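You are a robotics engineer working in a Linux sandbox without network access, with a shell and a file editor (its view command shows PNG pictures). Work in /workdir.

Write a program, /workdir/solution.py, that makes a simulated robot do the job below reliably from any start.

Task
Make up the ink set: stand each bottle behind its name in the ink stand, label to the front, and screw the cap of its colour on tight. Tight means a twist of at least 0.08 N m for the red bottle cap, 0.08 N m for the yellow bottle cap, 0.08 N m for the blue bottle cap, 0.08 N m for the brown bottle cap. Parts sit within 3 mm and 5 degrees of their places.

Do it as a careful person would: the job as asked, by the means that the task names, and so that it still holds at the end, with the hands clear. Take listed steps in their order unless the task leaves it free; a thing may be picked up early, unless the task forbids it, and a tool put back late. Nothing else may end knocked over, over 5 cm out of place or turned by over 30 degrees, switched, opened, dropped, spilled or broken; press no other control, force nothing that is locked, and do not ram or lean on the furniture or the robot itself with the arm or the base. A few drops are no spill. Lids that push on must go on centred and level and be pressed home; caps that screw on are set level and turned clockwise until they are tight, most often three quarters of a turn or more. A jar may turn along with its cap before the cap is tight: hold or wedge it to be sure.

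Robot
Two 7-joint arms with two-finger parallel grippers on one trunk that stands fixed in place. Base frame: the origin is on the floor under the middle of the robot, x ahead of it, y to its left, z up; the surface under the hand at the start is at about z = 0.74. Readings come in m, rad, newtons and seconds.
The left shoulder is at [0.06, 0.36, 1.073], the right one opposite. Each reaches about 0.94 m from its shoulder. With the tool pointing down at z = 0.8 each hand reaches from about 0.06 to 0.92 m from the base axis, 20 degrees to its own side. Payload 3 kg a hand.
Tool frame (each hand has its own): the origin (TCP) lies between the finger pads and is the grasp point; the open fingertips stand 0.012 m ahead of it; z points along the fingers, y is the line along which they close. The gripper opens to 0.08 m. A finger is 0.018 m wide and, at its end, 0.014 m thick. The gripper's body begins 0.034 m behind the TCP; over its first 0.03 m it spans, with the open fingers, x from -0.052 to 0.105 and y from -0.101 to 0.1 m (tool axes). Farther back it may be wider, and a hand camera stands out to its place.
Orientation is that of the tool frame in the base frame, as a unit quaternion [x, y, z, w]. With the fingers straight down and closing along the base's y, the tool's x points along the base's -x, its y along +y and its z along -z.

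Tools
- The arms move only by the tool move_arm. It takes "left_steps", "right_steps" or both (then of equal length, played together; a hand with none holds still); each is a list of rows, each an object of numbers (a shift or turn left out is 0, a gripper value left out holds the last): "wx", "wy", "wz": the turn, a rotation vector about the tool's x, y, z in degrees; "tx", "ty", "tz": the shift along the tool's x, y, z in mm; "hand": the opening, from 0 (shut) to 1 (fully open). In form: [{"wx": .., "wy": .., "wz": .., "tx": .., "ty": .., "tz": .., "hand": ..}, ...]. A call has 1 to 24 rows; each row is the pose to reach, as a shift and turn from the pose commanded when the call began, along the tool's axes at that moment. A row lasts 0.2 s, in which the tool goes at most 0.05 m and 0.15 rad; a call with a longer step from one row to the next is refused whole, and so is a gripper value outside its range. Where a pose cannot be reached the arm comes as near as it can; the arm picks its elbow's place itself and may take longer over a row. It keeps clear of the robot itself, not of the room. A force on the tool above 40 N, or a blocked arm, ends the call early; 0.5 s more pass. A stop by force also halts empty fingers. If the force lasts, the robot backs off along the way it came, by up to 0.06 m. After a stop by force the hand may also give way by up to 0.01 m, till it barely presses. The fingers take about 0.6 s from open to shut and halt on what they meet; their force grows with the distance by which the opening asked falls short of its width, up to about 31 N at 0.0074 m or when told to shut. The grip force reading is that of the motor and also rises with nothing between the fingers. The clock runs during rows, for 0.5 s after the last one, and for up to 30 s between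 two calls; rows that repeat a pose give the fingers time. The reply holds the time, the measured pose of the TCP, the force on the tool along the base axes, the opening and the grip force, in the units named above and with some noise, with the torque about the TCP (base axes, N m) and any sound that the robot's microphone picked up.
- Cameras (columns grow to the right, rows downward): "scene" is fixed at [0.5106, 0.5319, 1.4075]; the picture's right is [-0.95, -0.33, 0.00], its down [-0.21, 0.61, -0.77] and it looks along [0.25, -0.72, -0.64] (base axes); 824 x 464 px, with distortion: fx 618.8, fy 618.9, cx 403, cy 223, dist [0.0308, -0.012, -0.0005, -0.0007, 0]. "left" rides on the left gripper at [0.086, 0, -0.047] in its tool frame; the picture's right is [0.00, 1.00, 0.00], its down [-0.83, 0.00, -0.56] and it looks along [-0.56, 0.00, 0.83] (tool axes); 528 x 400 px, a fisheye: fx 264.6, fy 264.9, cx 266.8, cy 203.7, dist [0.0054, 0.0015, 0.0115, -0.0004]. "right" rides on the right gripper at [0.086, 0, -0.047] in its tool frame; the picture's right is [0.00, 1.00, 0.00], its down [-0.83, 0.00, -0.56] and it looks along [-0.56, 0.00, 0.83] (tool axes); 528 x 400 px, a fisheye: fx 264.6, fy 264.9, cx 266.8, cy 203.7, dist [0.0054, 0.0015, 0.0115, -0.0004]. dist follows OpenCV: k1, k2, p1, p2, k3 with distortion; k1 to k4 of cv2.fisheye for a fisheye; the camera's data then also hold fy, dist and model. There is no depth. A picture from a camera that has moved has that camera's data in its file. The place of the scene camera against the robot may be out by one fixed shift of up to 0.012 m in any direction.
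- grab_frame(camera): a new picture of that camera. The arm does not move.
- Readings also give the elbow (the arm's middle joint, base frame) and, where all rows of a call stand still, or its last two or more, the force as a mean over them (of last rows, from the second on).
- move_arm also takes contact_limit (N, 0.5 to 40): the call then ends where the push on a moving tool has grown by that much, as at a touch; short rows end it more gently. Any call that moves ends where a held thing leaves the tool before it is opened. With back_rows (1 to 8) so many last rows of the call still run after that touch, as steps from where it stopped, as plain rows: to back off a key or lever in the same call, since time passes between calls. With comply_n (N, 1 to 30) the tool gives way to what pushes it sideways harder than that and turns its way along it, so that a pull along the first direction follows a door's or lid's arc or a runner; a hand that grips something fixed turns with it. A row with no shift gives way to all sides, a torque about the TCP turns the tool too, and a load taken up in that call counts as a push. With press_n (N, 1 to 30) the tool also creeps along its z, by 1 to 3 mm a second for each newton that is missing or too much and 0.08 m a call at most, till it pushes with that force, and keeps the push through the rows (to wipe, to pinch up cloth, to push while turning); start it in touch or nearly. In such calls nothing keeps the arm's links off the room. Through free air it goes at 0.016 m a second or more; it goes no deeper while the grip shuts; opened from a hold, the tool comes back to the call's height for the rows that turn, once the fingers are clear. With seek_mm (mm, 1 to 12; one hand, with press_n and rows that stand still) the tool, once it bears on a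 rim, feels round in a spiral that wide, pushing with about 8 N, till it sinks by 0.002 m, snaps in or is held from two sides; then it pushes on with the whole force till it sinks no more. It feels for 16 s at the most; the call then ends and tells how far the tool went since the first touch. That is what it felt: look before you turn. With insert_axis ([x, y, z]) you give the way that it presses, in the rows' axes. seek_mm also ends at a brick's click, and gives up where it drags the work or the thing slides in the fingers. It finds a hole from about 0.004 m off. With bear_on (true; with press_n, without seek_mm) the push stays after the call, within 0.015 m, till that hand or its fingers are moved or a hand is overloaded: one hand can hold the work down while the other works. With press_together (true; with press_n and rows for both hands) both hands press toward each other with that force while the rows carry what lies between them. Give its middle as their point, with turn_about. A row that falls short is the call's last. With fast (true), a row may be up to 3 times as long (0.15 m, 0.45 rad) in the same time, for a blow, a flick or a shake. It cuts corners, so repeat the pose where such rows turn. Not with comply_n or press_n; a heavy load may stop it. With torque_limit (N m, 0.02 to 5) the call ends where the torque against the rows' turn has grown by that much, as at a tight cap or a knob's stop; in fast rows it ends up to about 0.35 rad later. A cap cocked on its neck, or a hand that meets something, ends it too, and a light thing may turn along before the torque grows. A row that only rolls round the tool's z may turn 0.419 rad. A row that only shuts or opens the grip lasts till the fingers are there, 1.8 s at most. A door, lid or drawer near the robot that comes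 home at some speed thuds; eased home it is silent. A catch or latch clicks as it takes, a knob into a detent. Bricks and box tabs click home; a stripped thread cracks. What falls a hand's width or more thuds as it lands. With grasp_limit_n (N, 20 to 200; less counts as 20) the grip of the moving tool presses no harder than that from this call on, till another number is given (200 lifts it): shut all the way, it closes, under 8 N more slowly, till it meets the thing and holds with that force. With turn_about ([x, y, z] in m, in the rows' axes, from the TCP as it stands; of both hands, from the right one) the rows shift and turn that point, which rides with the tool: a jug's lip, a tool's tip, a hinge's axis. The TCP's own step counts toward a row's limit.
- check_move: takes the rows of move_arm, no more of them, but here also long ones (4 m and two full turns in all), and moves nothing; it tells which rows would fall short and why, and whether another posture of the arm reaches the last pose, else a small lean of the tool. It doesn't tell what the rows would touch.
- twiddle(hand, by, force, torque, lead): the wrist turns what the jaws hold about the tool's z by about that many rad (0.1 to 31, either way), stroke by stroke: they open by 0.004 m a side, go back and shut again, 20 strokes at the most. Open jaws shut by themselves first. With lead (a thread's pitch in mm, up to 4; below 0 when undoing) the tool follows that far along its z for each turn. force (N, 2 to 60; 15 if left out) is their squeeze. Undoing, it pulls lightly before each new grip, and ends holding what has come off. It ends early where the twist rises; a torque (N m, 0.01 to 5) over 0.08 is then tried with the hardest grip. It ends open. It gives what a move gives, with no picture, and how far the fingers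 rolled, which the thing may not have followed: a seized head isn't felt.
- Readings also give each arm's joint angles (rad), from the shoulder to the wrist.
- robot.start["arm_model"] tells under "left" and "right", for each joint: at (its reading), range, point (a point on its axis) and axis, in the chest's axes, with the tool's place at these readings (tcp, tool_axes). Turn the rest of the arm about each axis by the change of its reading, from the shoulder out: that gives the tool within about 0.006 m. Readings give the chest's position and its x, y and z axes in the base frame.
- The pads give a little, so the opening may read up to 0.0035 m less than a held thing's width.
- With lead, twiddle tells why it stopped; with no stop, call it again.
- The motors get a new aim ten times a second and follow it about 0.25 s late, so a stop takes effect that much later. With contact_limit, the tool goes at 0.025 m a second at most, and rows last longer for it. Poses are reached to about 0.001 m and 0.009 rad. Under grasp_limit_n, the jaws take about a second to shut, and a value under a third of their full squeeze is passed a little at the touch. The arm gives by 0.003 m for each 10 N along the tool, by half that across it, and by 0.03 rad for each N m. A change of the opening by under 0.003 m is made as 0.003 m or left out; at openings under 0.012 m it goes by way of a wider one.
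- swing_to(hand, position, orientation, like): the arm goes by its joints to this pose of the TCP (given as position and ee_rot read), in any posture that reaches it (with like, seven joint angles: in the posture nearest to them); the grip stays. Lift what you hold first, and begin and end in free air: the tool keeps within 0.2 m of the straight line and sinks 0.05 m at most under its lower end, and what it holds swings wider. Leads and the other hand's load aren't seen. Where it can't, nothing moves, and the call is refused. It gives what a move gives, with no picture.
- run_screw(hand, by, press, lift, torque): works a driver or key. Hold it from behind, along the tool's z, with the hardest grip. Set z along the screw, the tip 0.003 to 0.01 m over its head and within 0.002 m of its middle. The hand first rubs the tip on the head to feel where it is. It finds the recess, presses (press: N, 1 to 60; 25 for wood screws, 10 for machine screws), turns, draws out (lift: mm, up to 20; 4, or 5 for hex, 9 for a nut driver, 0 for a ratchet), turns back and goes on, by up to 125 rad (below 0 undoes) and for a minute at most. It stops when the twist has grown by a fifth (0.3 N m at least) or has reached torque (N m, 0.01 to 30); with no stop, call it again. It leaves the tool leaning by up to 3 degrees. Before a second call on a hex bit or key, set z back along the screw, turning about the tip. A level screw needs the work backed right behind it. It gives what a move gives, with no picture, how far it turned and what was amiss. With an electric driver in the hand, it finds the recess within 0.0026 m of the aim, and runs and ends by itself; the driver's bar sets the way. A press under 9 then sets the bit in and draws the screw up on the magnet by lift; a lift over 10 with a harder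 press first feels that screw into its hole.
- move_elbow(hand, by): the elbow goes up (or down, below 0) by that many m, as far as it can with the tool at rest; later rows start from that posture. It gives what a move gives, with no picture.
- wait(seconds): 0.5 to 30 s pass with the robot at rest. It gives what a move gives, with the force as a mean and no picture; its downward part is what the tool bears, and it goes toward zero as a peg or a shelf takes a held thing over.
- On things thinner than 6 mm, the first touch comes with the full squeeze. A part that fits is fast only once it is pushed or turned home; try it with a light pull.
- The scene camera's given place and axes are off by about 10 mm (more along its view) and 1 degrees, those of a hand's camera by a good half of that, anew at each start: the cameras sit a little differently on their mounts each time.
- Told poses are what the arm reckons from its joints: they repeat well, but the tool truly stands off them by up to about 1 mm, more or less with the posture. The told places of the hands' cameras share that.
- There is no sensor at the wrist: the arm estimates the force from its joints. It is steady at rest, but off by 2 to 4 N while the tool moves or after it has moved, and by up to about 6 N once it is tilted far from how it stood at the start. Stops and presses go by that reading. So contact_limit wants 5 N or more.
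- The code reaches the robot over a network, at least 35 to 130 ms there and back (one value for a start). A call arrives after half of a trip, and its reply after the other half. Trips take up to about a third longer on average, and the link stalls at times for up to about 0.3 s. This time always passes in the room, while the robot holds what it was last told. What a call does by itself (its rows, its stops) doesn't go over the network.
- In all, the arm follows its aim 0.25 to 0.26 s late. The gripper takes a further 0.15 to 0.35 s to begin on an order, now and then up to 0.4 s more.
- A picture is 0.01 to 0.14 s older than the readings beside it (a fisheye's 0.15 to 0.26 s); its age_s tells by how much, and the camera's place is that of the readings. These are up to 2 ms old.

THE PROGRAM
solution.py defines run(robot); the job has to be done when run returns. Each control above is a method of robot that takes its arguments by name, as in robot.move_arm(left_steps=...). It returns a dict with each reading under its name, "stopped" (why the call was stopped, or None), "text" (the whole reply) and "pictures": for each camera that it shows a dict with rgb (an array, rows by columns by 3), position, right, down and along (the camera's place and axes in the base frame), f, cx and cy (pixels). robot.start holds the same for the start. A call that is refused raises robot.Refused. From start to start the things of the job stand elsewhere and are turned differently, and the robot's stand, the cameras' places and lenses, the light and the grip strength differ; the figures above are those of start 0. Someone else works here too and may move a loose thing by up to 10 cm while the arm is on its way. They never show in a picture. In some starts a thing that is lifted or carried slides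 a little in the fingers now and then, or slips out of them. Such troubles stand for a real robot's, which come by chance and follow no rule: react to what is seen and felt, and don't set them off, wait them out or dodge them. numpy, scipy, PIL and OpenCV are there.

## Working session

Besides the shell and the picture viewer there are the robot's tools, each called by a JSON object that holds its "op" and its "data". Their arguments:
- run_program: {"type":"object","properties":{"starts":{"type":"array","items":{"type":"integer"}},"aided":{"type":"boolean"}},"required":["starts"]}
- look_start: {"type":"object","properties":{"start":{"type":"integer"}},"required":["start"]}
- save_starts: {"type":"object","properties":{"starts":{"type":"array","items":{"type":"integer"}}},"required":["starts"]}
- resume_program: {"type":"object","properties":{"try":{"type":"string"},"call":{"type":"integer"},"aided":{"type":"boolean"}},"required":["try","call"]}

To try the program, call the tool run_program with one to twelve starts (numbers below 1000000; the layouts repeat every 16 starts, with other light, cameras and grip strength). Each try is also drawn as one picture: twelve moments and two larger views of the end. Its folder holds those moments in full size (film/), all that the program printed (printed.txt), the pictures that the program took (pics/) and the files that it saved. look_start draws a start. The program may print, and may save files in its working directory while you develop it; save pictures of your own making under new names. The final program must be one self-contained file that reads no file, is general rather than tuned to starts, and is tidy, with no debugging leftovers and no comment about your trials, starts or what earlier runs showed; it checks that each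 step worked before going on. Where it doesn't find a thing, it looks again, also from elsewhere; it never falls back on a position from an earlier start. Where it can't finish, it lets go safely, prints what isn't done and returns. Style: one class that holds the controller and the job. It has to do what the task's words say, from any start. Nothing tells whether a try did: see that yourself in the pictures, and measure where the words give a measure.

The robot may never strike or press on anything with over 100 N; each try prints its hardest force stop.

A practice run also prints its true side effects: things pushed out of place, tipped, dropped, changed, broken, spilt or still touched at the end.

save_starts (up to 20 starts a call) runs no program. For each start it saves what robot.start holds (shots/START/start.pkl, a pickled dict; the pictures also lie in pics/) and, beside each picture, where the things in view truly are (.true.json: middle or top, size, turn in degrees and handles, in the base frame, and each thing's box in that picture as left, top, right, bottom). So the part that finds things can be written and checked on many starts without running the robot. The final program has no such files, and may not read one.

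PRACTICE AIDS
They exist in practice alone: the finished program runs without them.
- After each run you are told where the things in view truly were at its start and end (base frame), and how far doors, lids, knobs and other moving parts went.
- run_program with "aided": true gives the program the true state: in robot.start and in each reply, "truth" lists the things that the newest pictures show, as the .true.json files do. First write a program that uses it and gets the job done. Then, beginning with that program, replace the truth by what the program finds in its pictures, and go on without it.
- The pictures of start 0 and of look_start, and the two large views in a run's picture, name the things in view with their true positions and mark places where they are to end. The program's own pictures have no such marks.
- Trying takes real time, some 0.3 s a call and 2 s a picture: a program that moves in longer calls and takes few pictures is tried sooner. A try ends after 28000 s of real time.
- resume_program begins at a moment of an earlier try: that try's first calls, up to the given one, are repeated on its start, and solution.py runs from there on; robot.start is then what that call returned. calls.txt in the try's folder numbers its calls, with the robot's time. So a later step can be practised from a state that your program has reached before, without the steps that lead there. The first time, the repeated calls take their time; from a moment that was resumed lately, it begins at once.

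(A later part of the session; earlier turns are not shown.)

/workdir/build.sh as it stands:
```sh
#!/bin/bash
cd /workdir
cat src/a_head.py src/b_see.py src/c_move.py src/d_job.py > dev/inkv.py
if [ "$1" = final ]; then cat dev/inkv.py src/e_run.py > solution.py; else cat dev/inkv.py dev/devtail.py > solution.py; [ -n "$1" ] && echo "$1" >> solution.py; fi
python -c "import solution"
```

{"op": "run_program", "data": {"starts": [340,341,342,343,344,345,346,347,348,349,350,351]}}

```text
start 340: the program ran to its end; ended at 821 s after 463 calls; force stops 0; side effects: none; picture: runs/033_start340/film.png
truly, at the start (base frame, m): madder ink bottle middle [0.605, 0.35, 0.775], turned -76.0 degrees; weld ink bottle middle [0.616, 0.178, 0.775], turned -154.0 degrees; woad ink bottle middle [0.67, 0.283, 0.775], turned 68.0 degrees; walnut ink bottle middle [0.803, 0.372, 0.775], turned -100.0 degrees; red bottle cap middle [0.62, -0.06, 0.748], turned -63.0 degrees; yellow bottle cap middle [0.612, 0.05, 0.748], turned -112.0 degrees; blue bottle cap middle [0.755, -0.116, 0.748], turned -41.0 degrees; brown bottle cap middle [0.691, 0.008, 0.748], turned -58.0 degrees; brush yoke middle [0.67, 0.57, 0.745], turned -87.0 degrees; pine brush head middle [0.8, 0.478, 0.786], turned -90.0 degrees; hemp brush head middle [0.8, 0.519, 0.786], turned -90.0 degrees; flax brush head middle [0.8, 0.56, 0.786], turned -90.0 degrees; ink stand middle [0.78, 0.13, 0.754], turned -90.0 degrees
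truly, at the end (base frame, m): madder ink bottle middle [0.781, 0.209, 0.783], turned -91.0 degrees; weld ink bottle middle [0.78, 0.157, 0.783], turned -91.0 degrees; woad ink bottle middle [0.78, 0.104, 0.783], turned -92.0 degrees; walnut ink bottle middle [0.78, 0.052, 0.783], turned -91.0 degrees; red bottle cap middle [0.781, 0.209, 0.813], turned -34.0 degrees; yellow bottle cap middle [0.78, 0.157, 0.813], turned -103.0 degrees; blue bottle cap middle [0.78, 0.104, 0.813], turned -44.0 degrees; brown bottle cap middle [0.78, 0.052, 0.813], turned -79.0 degrees; grooved cheek middle [0.61, -0.535, 0.75], turned -90.0 degrees; grooved cheek middle [0.658, -0.535, 0.75], turned 90.0 degrees; brush yoke middle [0.67, 0.57, 0.745], turned -87.0 degrees; mould divider middle [0.74, -0.465, 0.75], turned -87.0 degrees; mould divider middle [0.74, -0.512, 0.75], turned -92.0 degrees; mould divider middle [0.74, -0.559, 0.75], turned -88.0 degrees; pine brush head middle [0.8, 0.478, 0.786], turned -90.0 degrees; hemp brush head middle [0.8, 0.519, 0.786], turned -90.0 degrees
{'SLID ': 0, 'TRUE SLIDE': 0, 'DROPPED': 1, 'NO ROUTE': 0, 'NOT SEEN': 0, 'PICK = False': 0, 'LOOK_FROM': 5, 'LOWER': 12, 'TURN_OVER': 0} The ink set is made up.

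start 341: the program ran to its end; ended at 812 s after 456 calls; force stops 0; side effects: none; picture: runs/033_start341/film.png
truly, at the start (base frame, m): madder ink bottle middle [0.595, 0.221, 0.775], turned -78.0 degrees; weld ink bottle middle [0.64, 0.018, 0.775], turned 90.0 degrees; woad ink bottle middle [0.616, 0.125, 0.775], turned -85.0 degrees; walnut ink bottle middle [0.766, 0.24, 0.775], turned -70.0 degrees; red bottle cap middle [0.678, -0.217, 0.748], turned -115.0 degrees; yellow bottle cap middle [0.715, -0.096, 0.748], turned -152.0 degrees; blue bottle cap middle [0.761, -0.201, 0.748], turned -146.0 degrees; brown bottle cap middle [0.616, -0.12, 0.748], turned -62.0 degrees; pine brush head middle [0.8, 0.378, 0.786], turned -90.0 degrees; brush yoke middle [0.67, 0.47, 0.745], turned -87.0 degrees; hemp brush head middle [0.8, 0.419, 0.786], turned -90.0 degrees; ink stand middle [0.78, 0.03, 0.754], turned -90.0 degrees; flax brush head middle [0.8, 0.46, 0.786], turned -90.0 degrees; heather brush head middle [0.8, 0.501, 0.786], turned -90.0 degrees; rush brush head middle [0.8, 0.542, 0.786], turned -90.0 degrees
truly, at the end (base frame, m): madder ink bottle middle [0.78, 0.109, 0.783], turned -92.0 degrees; weld ink bottle middle [0.78, 0.057, 0.783], turned -92.0 degrees; woad ink bottle middle [0.78, 0.005, 0.783], turned -92.0 degrees; walnut ink bottle middle [0.78, -0.047, 0.783], turned -92.0 degrees; red bottle cap middle [0.78, 0.109, 0.813], turned -116.0 degrees; yellow bottle cap middle [0.78, 0.057, 0.813], turned 176.0 degrees; blue bottle cap middle [0.78, 0.005, 0.813], turned -127.0 degrees; brown bottle cap middle [0.78, -0.047, 0.813], turned -63.0 degrees; brush yoke middle [0.67, 0.47, 0.745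], turned -87.0 degrees; grooved cheek middle [0.61, -0.635, 0.75], turned -90.0 degrees; grooved cheek middle [0.658, -0.635, 0.75], turned 90.0 degrees; mould divider middle [0.74, -0.565, 0.75], turned -87.0 degrees; flax brush head middle [0.8, 0.46, 0.786], turned -90.0 degrees; heather brush head middle [0.8, 0.501, 0.786], turned -90.0 degrees; hemp brush head middle [0.8, 0.419, 0.786], turned -90.0 degrees; rush brush head middle [0.8, 0.542, 0.786], turned -90.0 degrees
{'SLID ': 0, 'TRUE SLIDE': 0, 'DROPPED': 0, 'NO ROUTE': 0, 'NOT SEEN': 0, 'PICK = False': 1, 'LOOK_FROM': 2, 'LOWER': 10, 'TURN_OVER': 0} The ink set is made up.

start 342: the program ran to its end; ended at 887 s after 513 calls; force stops 0; side effects: none; picture: runs/033_start342/film.png
truly, at the start (base frame, m): madder ink bottle middle [0.64, 0.274, 0.775], turned -63.0 degrees; weld ink bottle middle [0.63, 0.062, 0.775], turned 86.0 degrees; woad ink bottle middle [0.555, 0.076, 0.775], turned -57.0 degrees; walnut ink bottle middle [0.618, 0.152, 0.775], turned -63.0 degrees; red bottle cap middle [0.728, -0.161, 0.748], turned 138.0 degrees; yellow bottle cap middle [0.603, -0.01, 0.748], turned -32.0 degrees; blue bottle cap middle [0.561, -0.149, 0.748], turned -42.0 degrees; brown bottle cap middle [0.631, -0.157, 0.748], turned -88.0 degrees; pine brush head middle [0.75, 0.378, 0.786], turned -90.0 degrees; hemp brush head middle [0.75, 0.419, 0.786], turned -90.0 degrees; flax brush head middle [0.75, 0.46, 0.786], turned -90.0 degrees; ink stand middle [0.73, 0.03, 0.754], turned -90.0 degrees; brush yoke middle [0.62, 0.47, 0.745], turned -87.0 degrees; heather brush head middle [0.75, 0.501, 0.786], turned -90.0 degrees; ink set leaflet middle [0.898, -0.025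, 0.873], turned -85.0 degrees; rush brush head middle [0.75, 0.542, 0.786], turned -90.0 degrees
truly, at the end (base frame, m): madder ink bottle middle [0.729, 0.108, 0.783], turned -91.0 degrees; weld ink bottle middle [0.729, 0.056, 0.783], turned -91.0 degrees; woad ink bottle middle [0.729, 0.004, 0.783], turned -91.0 degrees; walnut ink bottle middle [0.729, -0.048, 0.783], turned -91.0 degrees; red bottle cap middle [0.729, 0.108, 0.813], turned 155.0 degrees; yellow bottle cap middle [0.729, 0.056, 0.813], turned -23.0 degrees; blue bottle cap middle [0.729, 0.004, 0.813], turned -34.0 degrees; brown bottle cap middle [0.729, -0.048, 0.813], turned -80.0 degrees; brush yoke middle [0.62, 0.47, 0.745], turned -87.0 degrees; grooved cheek middle [0.56, -0.635, 0.75], turned -90.0 degrees; grooved cheek middle [0.608, -0.635, 0.75], turned 90.0 degrees; flax brush head middle [0.75, 0.46, 0.786], turned -90.0 degrees; heather brush head middle [0.75, 0.501, 0.786], turned -90.0 degrees; mould divider middle [0.69, -0.565, 0.75], turned -87.0 degrees; hemp brush head middle [0.75, 0.419, 0.786], turned -90.0 degrees; rush brush head middle [0.75, 0.542, 0.786], turned -90.0 degrees
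{'SLID ': 0, 'TRUE SLIDE': 0, 'DROPPED': 0, 'NO ROUTE': 0, 'NOT SEEN': 0, 'PICK = False': 2, 'LOOK_FROM': 5, 'LOWER': 13, 'TURN_OVER': 0} The ink set is made up.

start 343: the program ran to its end; ended at 907 s after 533 calls; force stops 0; side effects: none; picture: runs/033_start343/film.png
truly, at the start (base frame, m): madder ink bottle middle [0.771, 0.314, 0.775], turned -107.0 degrees; weld ink bottle middle [0.738, 0.083, 0.775], turned -97.0 degrees; woad ink bottle middle [0.684, 0.223, 0.775], turned -108.0 degrees; walnut ink bottle middle [0.842, 0.288, 0.775], turned -31.0 degrees; red bottle cap middle [0.799, -0.156, 0.748], turned 117.0 degrees; yellow bottle cap middle [0.736, -0.069, 0.748], turned 17.0 degrees; blue bottle cap middle [0.793, -0.23, 0.748], turned 31.0 degrees; brown bottle cap middle [0.677, -0.169, 0.748], turned -114.0 degrees; ink stand middle [0.83, 0.03, 0.754], turned -90.0 degrees
truly, at the end (base frame, m): madder ink bottle middle [0.83, 0.109, 0.783], turned -92.0 degrees; weld ink bottle middle [0.83, 0.057, 0.783], turned -92.0 degrees; woad ink bottle middle [0.83, 0.005, 0.783], turned -92.0 degrees; walnut ink bottle middle [0.83, -0.047, 0.783], turned -92.0 degrees; red bottle cap middle [0.83, 0.109, 0.813], turned 105.0 degrees; yellow bottle cap middle [0.83, 0.057, 0.813], turned 5.0 degrees; blue bottle cap middle [0.83, 0.005, 0.813], turned 49.0 degrees; brown bottle cap middle [0.83, -0.047, 0.813], turned -116.0 degrees; grooved cheek middle [0.66, -0.635, 0.75], turned -90.0 degrees; brush yoke middle [0.72, 0.47, 0.745], turned -87.0 degrees; grooved cheek middle [0.708, -0.635, 0.75], turned 90.0 degrees; mould divider middle [0.79, -0.565, 0.75], turned -87.0 degrees; flax brush head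 middle [0.85, 0.46, 0.786], turned -90.0 degrees; heather brush head middle [0.85, 0.501, 0.786], turned -90.0 degrees; mould divider middle [0.79, -0.612, 0.75], turned -92.0 degrees; hemp brush head middle [0.85, 0.419, 0.786], turned -90.0 degrees
{'SLID ': 0, 'TRUE SLIDE': 0, 'DROPPED': 1, 'NO ROUTE': 0, 'NOT SEEN': 0, 'PICK = False': 0, 'LOOK_FROM': 5, 'LOWER': 13, 'TURN_OVER': 0} The ink set is made up.

start 344: the program ran to its end; ended at 875 s after 505 calls; force stops 0; side effects: none; picture: runs/033_start344/film.png
truly, at the start (base frame, m): madder ink bottle middle [0.601, 0.28, 0.775], turned -64.0 degrees; weld ink bottle middle [0.619, 0.034, 0.775], turned -90.0 degrees; woad ink bottle middle [0.707, 0.152, 0.775], turned -158.0 degrees; walnut ink bottle middle [0.678, 0.302, 0.775], turned -113.0 degrees; red bottle cap middle [0.674, -0.159, 0.748], turned -79.0 degrees; yellow bottle cap middle [0.697, 0.016, 0.748], turned 152.0 degrees; blue bottle cap middle [0.817, -0.134, 0.748], turned -107.0 degrees; brown bottle cap middle [0.645, -0.066, 0.748], turned -60.0 degrees; pine brush head middle [0.8, 0.428, 0.786], turned -90.0 degrees; ink stand middle [0.78, 0.08, 0.754], turned -90.0 degrees; hemp brush head middle [0.8, 0.469, 0.786], turned -90.0 degrees; mould divider middle [0.74, -0.515, 0.75], turned -87.0 degrees; brush yoke middle [0.67, 0.52, 0.745], turned -87.0 degrees; flax brush head middle [0.8, 0.51, 0.786], turned -90.0 degrees; mould divider middle [0.74, -0.562, 0.75], turned -92.0 degrees; grooved cheek middle [0.61, -0.585, 0.75], turned -90.0 degrees
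truly, at the end (base frame, m): madder ink bottle middle [0.78, 0.158, 0.783], turned -92.0 degrees; weld ink bottle middle [0.78, 0.106, 0.783], turned -92.0 degrees; woad ink bottle middle [0.78, 0.054, 0.783], turned -92.0 degrees; walnut ink bottle middle [0.78, 0.002, 0.783], turned -92.0 degrees; red bottle cap middle [0.78, 0.158, 0.813], turned -61.0 degrees; yellow bottle cap middle [0.78, 0.106, 0.813], turned 131.0 degrees; blue bottle cap middle [0.78, 0.054, 0.813], turned -98.0 degrees; brown bottle cap middle [0.78, 0.002, 0.813], turned -62.0 degrees; grooved cheek middle [0.61, -0.585, 0.75], turned -90.0 degrees; brush yoke middle [0.67, 0.52, 0.745], turned -87.0 degrees; grooved cheek middle [0.658, -0.585, 0.75], turned 90.0 degrees; mould divider middle [0.74, -0.515, 0.75], turned -87.0 degrees; mould divider middle [0.74, -0.562, 0.75], turned -92.0 degrees; hemp brush head middle [0.8, 0.469, 0.786], turned -90.0 degrees; flax brush head middle [0.8, 0.51, 0.786], turned -90.0 degrees; pine brush head middle [0.8, 0.428, 0.786], turned -90.0 degrees
{'SLID ': 0, 'TRUE SLIDE': 0, 'DROPPED': 0, 'NO ROUTE': 0, 'NOT SEEN': 0, 'PICK = False': 0, 'LOOK_FROM': 6, 'LOWER': 8, 'TURN_OVER': 0} The ink set is made up.

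start 345: the program ran to its end; ended at 866 s after 480 calls; force stops 0; side effects: none; picture: runs/033_start345/film.png
truly, at the start (base frame, m): madder ink bottle middle [0.738, 0.264, 0.775], turned 104.0 degrees; weld ink bottle middle [0.594, 0.071, 0.775], turned -171.0 degrees; woad ink bottle middle [0.586, 0.157, 0.775], turned -71.0 degrees; walnut ink bottle middle [0.729, 0.185, 0.775], turned -138.0 degrees; red bottle cap middle [0.54, -0.23, 0.748], turned -81.0 degrees; yellow bottle cap middle [0.622, -0.065, 0.748], turned 94.0 degrees; blue bottle cap middle [0.691, -0.271, 0.748], turned -46.0 degrees; brown bottle cap middle [0.57, -0.108, 0.748], turned -76.0 degrees; pine brush head middle [0.75, 0.328, 0.786], turned -90.0 degrees; brush yoke middle [0.62, 0.42, 0.745], turned -87.0 degrees; hemp brush head middle [0.75, 0.369, 0.786], turned -90.0 degrees; flax brush head middle [0.75, 0.41, 0.786], turned -90.0 degrees; heather brush head middle [0.75, 0.451, 0.786], turned -90.0 degrees; rush brush head middle [0.75, 0.492, 0.786], turned -90.0 degrees; ink stand middle [0.73, -0.02, 0.754], turned -90.0 degrees
truly, at the end (base frame, m): madder ink bottle middle [0.73, 0.058, 0.783], turned -92.0 degrees; weld ink bottle middle [0.73, 0.006, 0.783], turned -92.0 degrees; woad ink bottle middle [0.73, -0.046, 0.783], turned -92.0 degrees; walnut ink bottle middle [0.73, -0.098, 0.783], turned -91.0 degrees; red bottle cap middle [0.73, 0.058, 0.813], turned -72.0 degrees; yellow bottle cap middle [0.73, 0.006, 0.813], turned 102.0 degrees; blue bottle cap middle [0.73, -0.046, 0.813], turned -28.0 degrees; brown bottle cap middle [0.73, -0.098, 0.813], turned -83.0 degrees; brush yoke middle [0.62, 0.42,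 0.745], turned -87.0 degrees; rush brush head middle [0.75, 0.492, 0.786], turned -90.0 degrees; heather brush head middle [0.75, 0.451, 0.786], turned -90.0 degrees; flax brush head middle [0.75, 0.41, 0.786], turned -90.0 degrees; grooved cheek middle [0.56, -0.685, 0.75], turned -90.0 degrees; hemp brush head middle [0.75, 0.369, 0.786], turned -90.0 degrees; grooved cheek middle [0.608, -0.685, 0.75], turned 90.0 degrees; mould divider middle [0.69, -0.615, 0.75], turned -87.0 degrees
{'SLID ': 0, 'TRUE SLIDE': 0, 'DROPPED': 0, 'NO ROUTE': 0, 'NOT SEEN': 0, 'PICK = False': 1, 'LOOK_FROM': 6, 'LOWER': 10, 'TURN_OVER': 0} The ink set is made up.

start 346: the program ran to its end; ended at 831 s after 450 calls; force stops 0; side effects: none; picture: runs/033_start346/film.png
truly, at the start (base frame, m): madder ink bottle middle [0.735, 0.281, 0.775], turned -71.0 degrees; weld ink bottle middle [0.674, -0.01, 0.775], turned -103.0 degrees; woad ink bottle middle [0.65, 0.148, 0.775], turned 40.0 degrees; walnut ink bottle middle [0.82, 0.231, 0.775], turned -90.0 degrees; red bottle cap middle [0.6, -0.161, 0.748], turned -115.0 degrees; yellow bottle cap middle [0.692, -0.146, 0.748], turned 71.0 degrees; blue bottle cap middle [0.752, -0.259, 0.748], turned -95.0 degrees; brown bottle cap middle [0.644, -0.218, 0.748], turned -64.0 degrees; brush yoke middle [0.67, 0.42, 0.745], turned -87.0 degrees; pine brush head middle [0.8, 0.328, 0.786], turned -90.0 degrees; ink stand middle [0.78, -0.02, 0.754], turned -90.0 degrees; hemp brush head middle [0.8, 0.369, 0.786], turned -90.0 degrees
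truly, at the end (base frame, m): madder ink bottle middle [0.78, 0.059, 0.783], turned -92.0 degrees; weld ink bottle middle [0.78, 0.007, 0.783], turned -92.0 degrees; woad ink bottle middle [0.78, -0.045, 0.783], turned -92.0 degrees; walnut ink bottle middle [0.78, -0.097, 0.783], turned -92.0 degrees; red bottle cap middle [0.78, 0.059, 0.813], turned -96.0 degrees; yellow bottle cap middle [0.78, 0.007, 0.813], turned 79.0 degrees; blue bottle cap middle [0.78, -0.045, 0.813], turned -86.0 degrees; brown bottle cap middle [0.78, -0.097, 0.813], turned -56.0 degrees; brush yoke middle [0.67, 0.42, 0.745], turned -87.0 degrees; grooved cheek middle [0.61, -0.685, 0.75], turned -90.0 degrees; rush brush head middle [0.8, 0.492, 0.786], turned -90.0 degrees; grooved cheek middle [0.658, -0.685, 0.75], turned 90.0 degrees; heather brush head middle [0.8, 0.451, 0.786], turned -90.0 degrees; flax brush head middle [0.8, 0.41, 0.786], turned -90.0 degrees; mould divider middle [0.74, -0.615, 0.75], turned -87.0 degrees; hemp brush head middle [0.8, 0.369, 0.786], turned -90.0 degrees
{'SLID ': 0, 'TRUE SLIDE': 0, 'DROPPED': 0, 'NO ROUTE': 0, 'NOT SEEN': 0, 'PICK = False': 0, 'LOOK_FROM': 4, 'LOWER': 10, 'TURN_OVER': 0} The ink set is made up.

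start 347: the program ran to its end; ended at 939 s after 543 calls; force stops 0; side effects: none; picture: runs/033_start347/film.png
truly, at the start (base frame, m): madder ink bottle middle [0.692, 0.36, 0.775], turned -110.0 degrees; weld ink bottle middle [0.7, 0.142, 0.775], turned 102.0 degrees; woad ink bottle middle [0.66, 0.254, 0.775], turned -92.0 degrees; walnut ink bottle middle [0.724, 0.25, 0.775], turned -108.0 degrees; red bottle cap middle [0.64, -0.197, 0.748], turned -86.0 degrees; yellow bottle cap middle [0.665, 0.038, 0.748], turned -65.0 degrees; blue bottle cap middle [0.721, -0.121, 0.748], turned -122.0 degrees; brown bottle cap middle [0.627, -0.022, 0.748], turned -94.0 degrees; brush yoke middle [0.67, 0.52, 0.745], turned -87.0 degrees; pine brush head middle [0.8, 0.428, 0.786], turned -90.0 degrees; hemp brush head middle [0.8, 0.469, 0.786], turned -90.0 degrees; flax brush head middle [0.8, 0.51, 0.786], turned -90.0 degrees; heather brush head middle [0.8, 0.551, 0.786], turned -90.0 degrees; rush brush head middle [0.8, 0.592, 0.786], turned -90.0 degrees
truly, at the end (base frame, m): madder ink bottle middle [0.78, 0.158, 0.783], turned -92.0 degrees; weld ink bottle middle [0.78, 0.106, 0.783], turned -92.0 degrees; woad ink bottle middle [0.78, 0.054, 0.783], turned -92.0 degrees; walnut ink bottle middle [0.78, 0.002, 0.783], turned -92.0 degrees; red bottle cap middle [0.78, 0.158, 0.813], turned -67.0 degrees; yellow bottle cap middle [0.78, 0.106, 0.813], turned -67.0 degrees; blue bottle cap middle [0.78, 0.054, 0.813], turned -114.0 degrees; brown bottle cap middle [0.78, 0.002, 0.813], turned -95.0 degrees; grooved cheek middle [0.61, -0.585, 0.75], turned -90.0 degrees; brush yoke middle [0.67, 0.52, 0.745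], turned -87.0 degrees; grooved cheek middle [0.658, -0.585, 0.75], turned 90.0 degrees; mould divider middle [0.74, -0.515, 0.75], turned -87.0 degrees; mould divider middle [0.74, -0.562, 0.75], turned -92.0 degrees; hemp brush head middle [0.8, 0.469, 0.786], turned -90.0 degrees; flax brush head middle [0.8, 0.51, 0.786], turned -90.0 degrees; pine brush head middle [0.8, 0.428, 0.786], turned -90.0 degrees
{'SLID ': 0, 'TRUE SLIDE': 0, 'DROPPED': 0, 'NO ROUTE': 0, 'NOT SEEN': 0, 'PICK = False': 0, 'LOOK_FROM': 7, 'LOWER': 8, 'TURN_OVER': 0} The ink set is made up.

start 348: the program ran to its end; ended at 1410 s after 937 calls; force stops 0; side effects: none; picture: runs/033_start348/film.png
truly, at the start (base frame, m): madder ink bottle middle [0.72, 0.285, 0.775], turned -82.0 degrees; weld ink bottle middle [0.784, 0.037, 0.775], turned 145.0 degrees; woad ink bottle middle [0.706, 0.166, 0.775], turned 29.0 degrees; walnut ink bottle middle [0.82, 0.186, 0.775], turned -58.0 degrees; red bottle cap middle [0.698, -0.221, 0.748], turned -116.0 degrees; yellow bottle cap middle [0.825, -0.144, 0.748], turned -105.0 degrees; blue bottle cap middle [0.702, -0.061, 0.748], turned -105.0 degrees; brown bottle cap middle [0.809, -0.09, 0.748], turned -110.0 degrees; brush yoke middle [0.77, 0.47, 0.745], turned -87.0 degrees; pine brush head middle [0.9, 0.378, 0.786], turned -90.0 degrees; hemp brush head middle [0.9, 0.419, 0.786], turned -90.0 degrees; flax brush head middle [0.9, 0.46, 0.786], turned -90.0 degrees; heather brush head middle [0.9, 0.501, 0.786], turned -90.0 degrees; ink stand middle [0.88, 0.03, 0.754], turned -90.0 degrees
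truly, at the end (base frame, m): madder ink bottle middle [0.881, 0.108, 0.783], turned -91.0 degrees; weld ink bottle middle [0.88, 0.056, 0.783], turned -92.0 degrees; woad ink bottle middle [0.88, 0.004, 0.783], turned -91.0 degrees; walnut ink bottle middle [0.88, -0.048, 0.783], turned -92.0 degrees; red bottle cap middle [0.881, 0.108, 0.813], turned -97.0 degrees; yellow bottle cap middle [0.88, 0.056, 0.813], turned -128.0 degrees; blue bottle cap middle [0.88, 0.004, 0.813], turned -107.0 degrees; brown bottle cap middle [0.88, -0.048, 0.813], turned -93.0 degrees; grooved cheek middle [0.71, -0.635, 0.75], turned -90.0 degrees; brush yoke middle [0.77, 0.47, 0.745], turned -87.0 degrees; grooved cheek middle [0.758, -0.635, 0.75], turned 90.0 degrees
{'SLID ': 0, 'TRUE SLIDE': 0, 'DROPPED': 1, 'NO ROUTE': 0, 'NOT SEEN': 0, 'PICK = False': 0, 'LOOK_FROM': 2, 'LOWER': 15, 'TURN_OVER': 0} The ink set is made up.

start 349: the program ran to its end; ended at 833 s after 474 calls; force stops 0; side effects: none; picture: runs/033_start349/film.png
truly, at the start (base frame, m): madder ink bottle middle [0.605, 0.345, 0.775], turned 37.0 degrees; weld ink bottle middle [0.55, 0.034, 0.775], turned -122.0 degrees; woad ink bottle middle [0.631, 0.199, 0.775], turned -122.0 degrees; walnut ink bottle middle [0.734, 0.272, 0.775], turned -107.0 degrees; red bottle cap middle [0.629, -0.177, 0.748], turned -53.0 degrees; yellow bottle cap middle [0.627, 0.054, 0.748], turned 144.0 degrees; blue bottle cap middle [0.659, -0.037, 0.748], turned -118.0 degrees; brown bottle cap middle [0.561, -0.094, 0.748], turned -116.0 degrees; pine brush head middle [0.75, 0.428, 0.786], turned -90.0 degrees; hemp brush head middle [0.75, 0.469, 0.786], turned -90.0 degrees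; brush yoke middle [0.62, 0.52, 0.745], turned -87.0 degrees; ink stand middle [0.73, 0.08, 0.754], turned -90.0 degrees; flax brush head middle [0.75, 0.51, 0.786], turned -90.0 degrees; ink set leaflet middle [0.9, 0.046, 0.873], turned -94.0 degrees; heather brush head middle [0.75, 0.551, 0.786], turned -90.0 degrees; mould divider middle [0.69, -0.515, 0.75], turned -87.0 degrees
truly, at the end (base frame, m): madder ink bottle middle [0.73, 0.159, 0.783], turned -92.0 degrees; weld ink bottle middle [0.73, 0.106, 0.783], turned -91.0 degrees; woad ink bottle middle [0.73, 0.055, 0.783], turned -91.0 degrees; walnut ink bottle middle [0.73, 0.003, 0.783], turned -91.0 degrees; red bottle cap middle [0.73, 0.159, 0.813], turned -36.0 degrees; yellow bottle cap middle [0.73, 0.106, 0.813], turned 142.0 degrees; blue bottle cap middle [0.73, 0.055, 0.813], turned -109.0 degrees; brown bottle cap middle [0.73, 0.003, 0.813], turned -118.0 degrees; grooved cheek middle [0.56, -0.585, 0.75], turned -90.0 degrees; brush yoke middle [0.62, 0.52, 0.745], turned -87.0 degrees; grooved cheek middle [0.608, -0.585, 0.75], turned 90.0 degrees; mould divider middle [0.69, -0.515, 0.75], turned -87.0 degrees; hemp brush head middle [0.75, 0.469, 0.786], turned -90.0 degrees; flax brush head middle [0.75, 0.51, 0.786], turned -90.0 degrees; pine brush head middle [0.75, 0.428, 0.786], turned -90.0 degrees; mould divider middle [0.69, -0.562, 0.75], turned -92.0 degrees
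{'SLID ': 0, 'TRUE SLIDE': 0, 'DROPPED': 0, 'NO ROUTE': 0, 'NOT SEEN': 0, 'PICK = False': 0, 'LOOK_FROM': 3, 'LOWER': 15, 'TURN_OVER': 0} The ink set is made up.

start 350: the program ran to its end; ended at 778 s after 424 calls; force stops 0; side effects: none; picture: runs/033_start350/film.png
truly, at the start (base frame, m): madder ink bottle middle [0.653, 0.148, 0.775], turned -67.0 degrees; weld ink bottle middle [0.667, -0.013, 0.775], turned -16.0 degrees; woad ink bottle middle [0.711, 0.051, 0.775], turned -68.0 degrees; walnut ink bottle middle [0.751, 0.16, 0.775], turned -98.0 degrees; red bottle cap middle [0.621, -0.232, 0.748], turned 45.0 degrees; yellow bottle cap middle [0.709, -0.091, 0.748], turned -24.0 degrees; blue bottle cap middle [0.65, -0.161, 0.748], turned 116.0 degrees; brown bottle cap middle [0.702, -0.299, 0.748], turned -114.0 degrees; pine brush head middle [0.8, 0.278, 0.786], turned -90.0 degrees; ink stand middle [0.78, -0.07, 0.754], turned -90.0 degrees; hemp brush head middle [0.8, 0.319, 0.786], turned -90.0 degrees; flax brush head middle [0.8, 0.36, 0.786], turned -90.0 degrees; brush yoke middle [0.67, 0.37, 0.745], turned -87.0 degrees; heather brush head middle [0.8, 0.401, 0.786], turned -90.0 degrees
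truly, at the end (base frame, m): madder ink bottle middle [0.78, 0.009, 0.783], turned -91.0 degrees; weld ink bottle middle [0.78, -0.043, 0.783], turned -91.0 degrees; woad ink bottle middle [0.78, -0.095, 0.783], turned -92.0 degrees; walnut ink bottle middle [0.78, -0.147, 0.783], turned -92.0 degrees; red bottle cap middle [0.78, 0.009, 0.813], turned 64.0 degrees; yellow bottle cap middle [0.78, -0.043, 0.813], turned -6.0 degrees; blue bottle cap middle [0.78, -0.095, 0.813], turned 115.0 degrees; brown bottle cap middle [0.78, -0.147, 0.813], turned -106.0 degrees; brush yoke middle [0.67, 0.37, 0.745], turned -87.0 degrees; rush brush head middle [0.8, 0.442, 0.786], turned -90.0 degrees; heather brush head middle [0.8, 0.401, 0.786], turned -90.0 degrees; grooved cheek middle [0.61, -0.735, 0.75], turned -90.0 degrees; flax brush head middle [0.8, 0.36, 0.786], turned -90.0 degrees; grooved cheek middle [0.658, -0.735, 0.75], turned 90.0 degrees; mould divider middle [0.74, -0.665, 0.75], turned -87.0 degrees; hemp brush head middle [0.8, 0.319, 0.786], turned -90.0 degrees
{'SLID ': 0, 'TRUE SLIDE': 0, 'DROPPED': 0, 'NO ROUTE': 0, 'NOT SEEN': 0, 'PICK = False': 0, 'LOOK_FROM': 2, 'LOWER': 11, 'TURN_OVER': 0} The ink set is made up.

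start 351: the program ran to its end; ended at 746 s after 409 calls; force stops 0; side effects: none; picture: runs/033_start351/film.png
truly, at the start (base frame, m): madder ink bottle middle [0.702, 0.283, 0.775], turned -79.0 degrees; weld ink bottle middle [0.668, -0.007, 0.775], turned -117.0 degrees; woad ink bottle middle [0.693, 0.125, 0.775], turned -90.0 degrees; walnut ink bottle middle [0.758, 0.214, 0.775], turned -85.0 degrees; red bottle cap middle [0.598, -0.081, 0.748], turned -87.0 degrees; yellow bottle cap middle [0.603, -0.014, 0.748], turned 152.0 degrees; blue bottle cap middle [0.714, -0.09, 0.748], turned -50.0 degrees; brown bottle cap middle [0.737, -0.175, 0.748], turned -125.0 degrees; pine brush head middle [0.8, 0.378, 0.786], turned -90.0 degrees; brush yoke middle [0.67, 0.47, 0.745], turned -87.0 degrees; hemp brush head middle [0.8, 0.419, 0.786], turned -90.0 degrees; flax brush head middle [0.8, 0.46, 0.786], turned -90.0 degrees; heather brush head middle [0.8, 0.501, 0.786], turned -90.0 degrees
truly, at the end (base frame, m): madder ink bottle middle [0.78, 0.108, 0.783], turned -92.0 degrees; weld ink bottle middle [0.78, 0.056, 0.783], turned -92.0 degrees; woad ink bottle middle [0.78, 0.004, 0.783], turned -92.0 degrees; walnut ink bottle middle [0.78, -0.048, 0.783], turned -92.0 degrees; red bottle cap middle [0.78, 0.108, 0.813], turned -69.0 degrees; yellow bottle cap middle [0.78, 0.056, 0.813], turned 161.0 degrees; blue bottle cap middle [0.78, 0.004, 0.813], turned -31.0 degrees; brown bottle cap middle [0.78, -0.048, 0.813], turned -127.0 degrees; brush yoke middle [0.67, 0.47, 0.745], turned -87.0 degrees; grooved cheek middle [0.61, -0.635, 0.75], turned -90.0 degrees; grooved cheek middle [0.658, -0.635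, 0.75], turned 90.0 degrees; mould divider middle [0.74, -0.565, 0.75], turned -87.0 degrees; flax brush head middle [0.8, 0.46, 0.786], turned -90.0 degrees; heather brush head middle [0.8, 0.501, 0.786], turned -90.0 degrees; hemp brush head middle [0.8, 0.419, 0.786], turned -90.0 degrees; rush brush head middle [0.8, 0.542, 0.786], turned -90.0 degrees
{'SLID ': 0, 'TRUE SLIDE': 0, 'DROPPED': 0, 'NO ROUTE': 0, 'NOT SEEN': 0, 'PICK = False': 0, 'LOOK_FROM': 4, 'LOWER': 11, 'TURN_OVER': 0} The ink set is made up.
```

```bash
cd /workdir && cp -r src src_v27 && for s in 340 343 348; do echo == $s; grep -E -B3 -A6 "DROPPED" runs/033_start$s/trace.txt | cut -c1-210; done; grep -h TWISTS runs/033_*/trace.txt | cut -c1-170 | head -60
```

```text
== 340
  94.4   measure view15 yellow bottle fit([616.  177.2 739.8] h-64.0 tilt[-0.  0.] n44 1.00)
  94.4  PICK = True 
  97.8  MOVE left False [779.9 156.1 852.3   0.3  -0.2   0. ] err [-86.3  11.7 -27.1] [ -0.    0.2 -33.9] F [-0.8, 0.7, -0.4] Tz 0.1 op 0.0 stopped in row 8 (left hand): the held thing left the tool; the comman
  97.8  DROPPED yellow bottle [693.6 167.8 825.2 -33.6  -0.1   0. ] 0.0
 100.6  NOTE view16 yellow bottle None -> [661.1 168.1 740. ] None
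 100.6  RECOVER yellow bottle = None 
 105.0  LOOK_FROM left [661.1 168.1 865.   72.3   0.    0. ] = view17 
 108.9   NOTE view18 yellow bottle [661.4 168.8 740. ] -> [660.8 168.4 740. ] -45.9625
 108.9  LOOK_FROM left [661.4 168.8 865.  -17.6   0.    0. ] = view18 
 108.9  PLAN (red bottle,yellow bottle,blue bottle,brown bottle) = plan(blue bottle left home [ 670.2  282.5  808.5 -202.3    0.     0. ] -> [780.2 103.9 816.5  -0.    0.    0. ]) cpu 0.2
== 343
 134.7   measure view22 blue bottle fit([683.9 223.  740.1] h-17.7 tilt[ 0. -0.] n44 1.00)
 134.7  PICK = True 
 136.4  MOVE left False [830.8   2.8 855.  -30.2  21.    0. ] err [-147.1  219.6  -27.2] [  0.   -0.  -17.3] F [-0.1, -1.7, -0.4] Tz 0.11 op 0.0 stopped in row 1 (left hand): the held thing left the tool; the c
 136.4  DROPPED blue bottle [683.7 222.4 827.8 -47.6  21.    0. ] 0.0
 139.2  NOTE view23 blue bottle None -> [686.4 228.1 740. ] -8.5281
 139.2  RECOVER blue bottle = None 
 139.2  PLAN (red bottle,blue bottle,brown bottle) = plan(brown bottle left home [842.2 287.3 811.3  48.3  27.    0. ] -> [830.2 -49.2 819.3 -10.3  27.    0. ]) cpu 0.1
 146.9   measure view25 brown bottle fit([842.3 287.1 740.3] h58.6 tilt[0. 0.] n44 1.00)
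 150.7   measure view26 brown bottle fit([842.4 287.  740.3] h58.2 tilt[0. 0.] n41 0.93)
 150.7  PICK = True 
== 348
 125.6   measure view19 yellow bottle fit([783.5  36.3 739.7] h-125.8 tilt[-0. -0.] n44 1.00)
 125.6  PICK = True 
 127.2  MOVE left False [ 783.3   36.5  825.5 -125.2    0.     0. ] err [ 0.2 -0.   0.2] [-0.2 -0.1 -0.3] F [0.1, -0.9, -0.8] Tz -0.02 op 0.0 stopped in row 3 (left hand): the held thing left the tool; the comm
 127.2  DROPPED yellow bottle [ 783.5   36.5  825.7 -125.2    0.     0. ] 0.0
 130.0  NOTE view20 yellow bottle None -> [783.8  36.3 740. ] -125.0327
 130.0  RECOVER yellow bottle = None 
 130.0  PLAN (yellow bottle,blue bottle,brown bottle) = plan(blue bottle left spot [705.3 166.6 808.5  89.4   0.    0. ] -> [780.3 110.8 808.5 -30.5   0.    0. ]) cpu 0.4
 141.7   measure view22 blue bottle fit([705.6 166.5 740. ] h119.4 tilt[-0.  0.] n44 1.00)
 145.1   measure view23 blue bottle fit([705.8 166.8 739.7] h119.2 tilt[0. 0.] n44 1.00)
 145.1  PICK = True 
 376.3   TWISTS [0.02, -0.05, 0.07, 0.02, 0.0, 0.3, 0.27, 0.19, 0.24]
 502.3   TWISTS [0.0, 0.01, 0.01, 0.0, 0.01, 0.24, 0.18, 0.22, 0.24]
 636.2   TWISTS [-0.01, 0.01, 0.03, -0.08, 0.02, 0.19, 0.24, 0.17, 0.09]
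 813.3   TWISTS [-0.01, 0.0, 0.0, 0.0, 0.0, 0.24, 0.2, 0.29, 0.18, 0.14]
 389.1   TWISTS [0.0, 0.0, 0.01, 0.0, 0.01, 0.03, 0.03, 0.19, 0.27]
 525.0   TWISTS [0.02, -0.01, 0.01, -0.03, -0.02, 0.31, 0.23, 0.19, 0.18]
 654.5   TWISTS [-0.02, 0.04, -0.07, -0.11, 0.0, 0.25, 0.2, 0.21, 0.1]
 805.0   TWISTS [-0.03, 0.0, 0.0, 0.0, 0.05, 0.13, 0.12, 0.05]
 380.0   TWISTS [0.02, -0.05, -0.03, -0.04, -0.03, 0.17, 0.21, 0.23, 0.14]
 567.7   TWISTS [0.02, 0.0, -0.01, -0.03, 0.0, 0.05, 0.04, 0.09, 0.17, 0.07, 0.03, 0.11, 0.08, 0.03, 0.16, 0.17, 0.2]
 724.2   TWISTS [0.02, 0.06, 0.04, -0.04, -0.14, 0.11, 0.17, 0.19, 0.25, 0.24]
 880.0   TWISTS [-0.06, 0.01, 0.06, -0.1, -0.02, 0.24, 0.21, 0.14, 0.1]
 409.5   TWISTS [-0.12, 0.01, 0.0, -0.01, 0.0, 0.0, 0.08, 0.19, -0.01, 0.14, 0.07, 0.12, 0.2, 0.14]
 557.0   TWISTS [-0.05, -0.01, 0.01, -0.02, -0.01, 0.01, -0.01, 0.23, 0.21, 0.07, 0.14]
 727.5   TWISTS [0.0, 0.01, 0.01, 0.03, 0.02, 0.02, 0.0, 0.0, 0.02, 0.02, 0.14, 0.29, 0.13, 0.27, 0.16]
 899.8   TWISTS [0.0, 0.01, 0.01, -0.01, -0.02, 0.23, 0.27, 0.37, 0.2]
 335.6   TWISTS [0.0, -0.02, 0.08, -0.02, 0.0, 0.16, 0.28, 0.19, 0.16]
 529.0   TWISTS [-0.09, 0.0, 0.04, 0.01, -0.01, 0.1, 0.09, 0.13, 0.03, 0.04, 0.06, 0.04, -0.03, 0.11, 0.16, 0.31, 0.15]
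 678.5   TWISTS [0.01, -0.02, 0.0, -0.01, -0.03, 0.16, 0.12, 0.13, 0.12, 0.13]
 868.1   TWISTS [-0.02, 0.0, 0.01, 0.0, 0.0, 0.05, 0.04, 0.09, 0.09, 0.07, 0.06, 0.12, 0.03, 0.09, 0.25, 0.16, 0.1]
 412.1   TWISTS [0.05, -0.01, 0.0, 0.0, 0.0, -0.01, -0.06, 0.06, 0.24, 0.2]
 566.7   TWISTS [-0.02, 0.0, 0.0, 0.01, 0.07, 0.11, 0.12, 0.1, 0.17, 0.12, 0.09]
 717.5   TWISTS [-0.01, -0.01, 0.03, -0.05, -0.01, 0.0, 0.01, 0.17, 0.13, 0.03]
 858.8   TWISTS [-0.01, 0.02, -0.02, -0.01, -0.02, 0.07, 0.1, 0.14, 0.14]
 396.7   TWISTS [-0.01, -0.01, 0.0, 0.0, 0.01, 0.18, 0.21, 0.24, 0.22]
 552.6   TWISTS [0.0, 0.0, 0.01, -0.01, 0.0, 0.14, 0.16, 0.24, 0.16, 0.24]
 689.8   TWISTS [0.0, -0.04, 0.21, 0.01, 0.01, 0.15, 0.19, 0.21, 0.18]
 823.3   TWISTS [0.0, 0.08, 0.0, -0.01, 0.0, 0.24, 0.38, 0.3, 0.22]
 393.4   TWISTS [0.01, -0.02, 0.0, 0.0, 0.01, 0.16, 0.11, 0.1, 0.08, 0.15, 0.04, 0.01, 0.17, 0.13, 0.06]
 550.0   TWISTS [-0.02, 0.0, 0.0, 0.0, -0.01, 0.04, 0.06, 0.11, 0.13, 0.14, 0.14, -0.04]
 756.2   TWISTS [0.0, -0.01, 0.01, 0.02, -0.01, 0.1, 0.07, 0.03, 0.09, 0.05, 0.12, 0.09, 0.09, 0.08, 0.04, 0.24, 0.16, 0.2]
 932.4   TWISTS [0.0, 0.0, -0.01, -0.01, -0.02, 0.14, 0.1, 0.12, 0.1, 0.06, 0.08, 0.11, 0.15, 0.13, 0.1]
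 577.9   TWISTS [0.03, -0.02, 0.01, 0.03, 0.03, -0.03, -0.06, 0.01, -0.01, -0.06, -0.05, -0.16, 0.03, -0.07, 0.03, -0.03, 0.0, 0.0, 0.18, 0.28, 0.11, 0.14, 0.18, 0.15, 0.
 745.6   TWISTS [0.01, -0.06, 0.0, 0.0, 0.0, 0.0, 0.0, 0.0, -0.01, 0.04, 0.17, 0.2, 0.25, 0.21]
1037.3   TWISTS [0.04, 0.0, 0.0, 0.02, 0.01, 0.0, 0.06, 0.0, 0.0, -0.03, 0.0, -0.03, 0.01, 0.01, -0.01, 0.14, 0.01, -0.01, 0.03, 0.01, -0.03, -0.07, 0.01, 0.09, 0.29, 0.2
1400.3   TWISTS [0.01, -0.05, 0.01, 0.0, 0.0, -0.02, 0.01, 0.0, 0.0, -0.01, -0.12, -0.02, -0.01, -0.01, -0.01, -0.03, 0.0, 0.04, -0.01, 0.0, 0.0, 0.0, -0.01, 0.0, 0.01, -
 379.4   TWISTS [0.01, -0.02, -0.08, -0.01, 0.0, 0.12, 0.1, 0.18, 0.14]
 519.6   TWISTS [-0.02, 0.0, 0.0, -0.05, 0.0, 0.14, 0.12, 0.18, 0.2]
 648.6   TWISTS [0.02, -0.01, -0.01, -0.01, -0.03, 0.12, 0.15, 0.13, 0.19]
 826.4   TWISTS [-0.25, -0.01, -0.01, 0.04, -0.03, 0.21, 0.07, 0.08, 0.36, -0.03, -0.04, 0.2, 0.2, -0.08]
 383.1   TWISTS [-0.09, 0.0, -0.02, 0.07, 0.01, 0.22, 0.18, 0.14]
 507.0   TWISTS [0.0, 0.2, -0.02, 0.02, -0.01, 0.2, 0.26, 0.22]
 644.6   TWISTS [-0.1, -0.09, 0.09, 0.04, 0.02, 0.23, 0.13, 0.03, 0.25]
 771.4   TWISTS [0.02, -0.03, 0.0, -0.01, 0.03, 0.09, 0.23, 0.19]
 337.1   TWISTS [0.01, 0.0, 0.0, 0.07, 0.0, 0.1, 0.17, 0.16]
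 461.2   TWISTS [-0.01, 0.0, -0.14, 0.03, 0.0, 0.13, 0.16, 0.08]
 603.8   TWISTS [0.0, 0.01, -0.06, 0.01, -0.01, 0.26, 0.13, 0.16, 0.28]
 738.3   TWISTS [-0.01, 0.04, 0.0, 0.02, -0.01, 0.13, 0.15, 0.04, 0.16]
```

View /workdir/runs/033_start348/film.png

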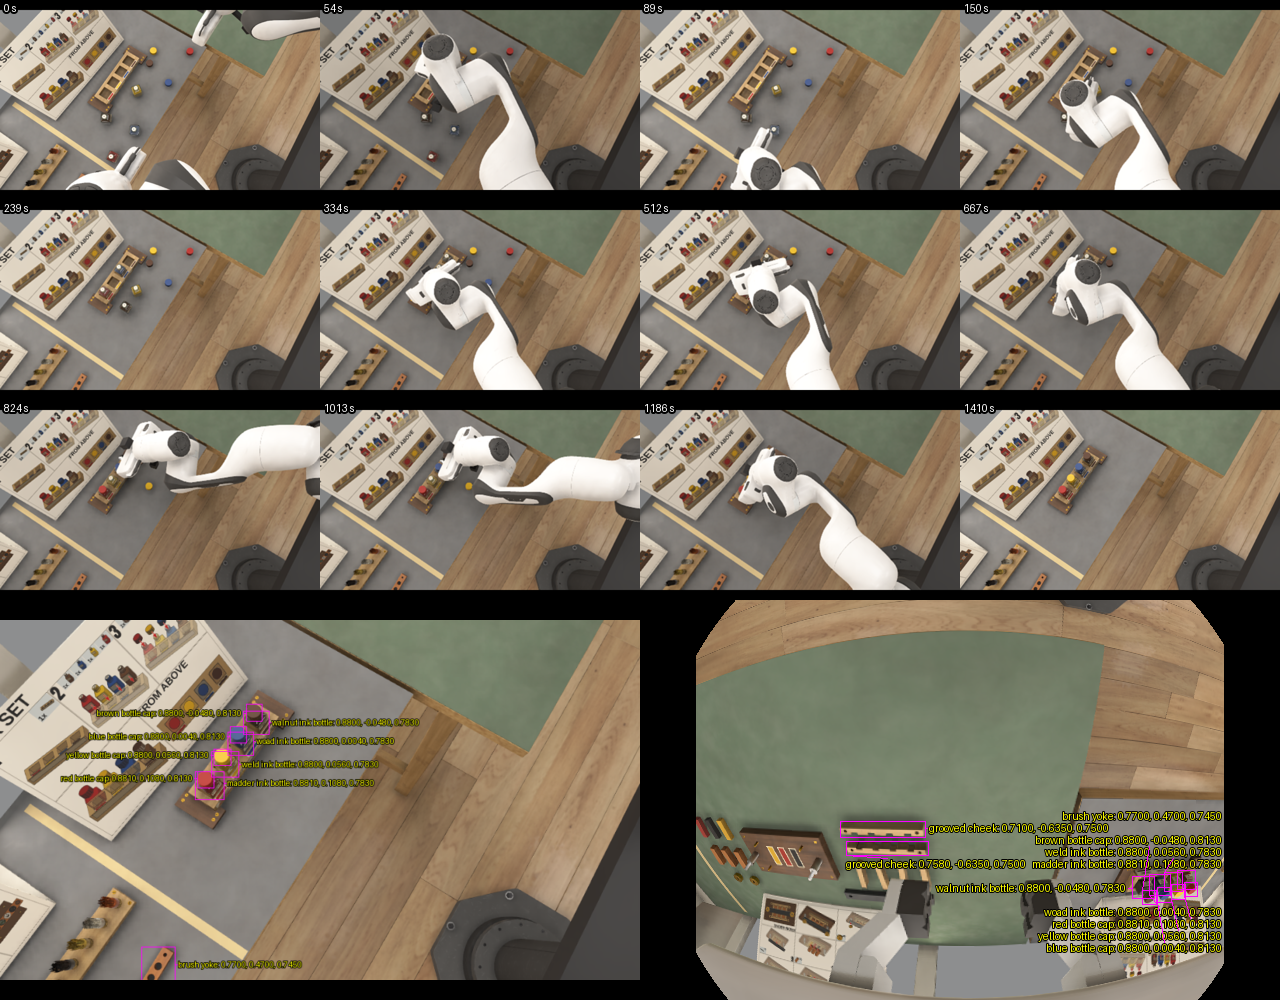

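```bash
cd /workdir && ./build.sh "INJECT.update(cap=0, bottle=4, rows=(0.4,0.9), nocaps=1)"
```

```text
(no output)
```

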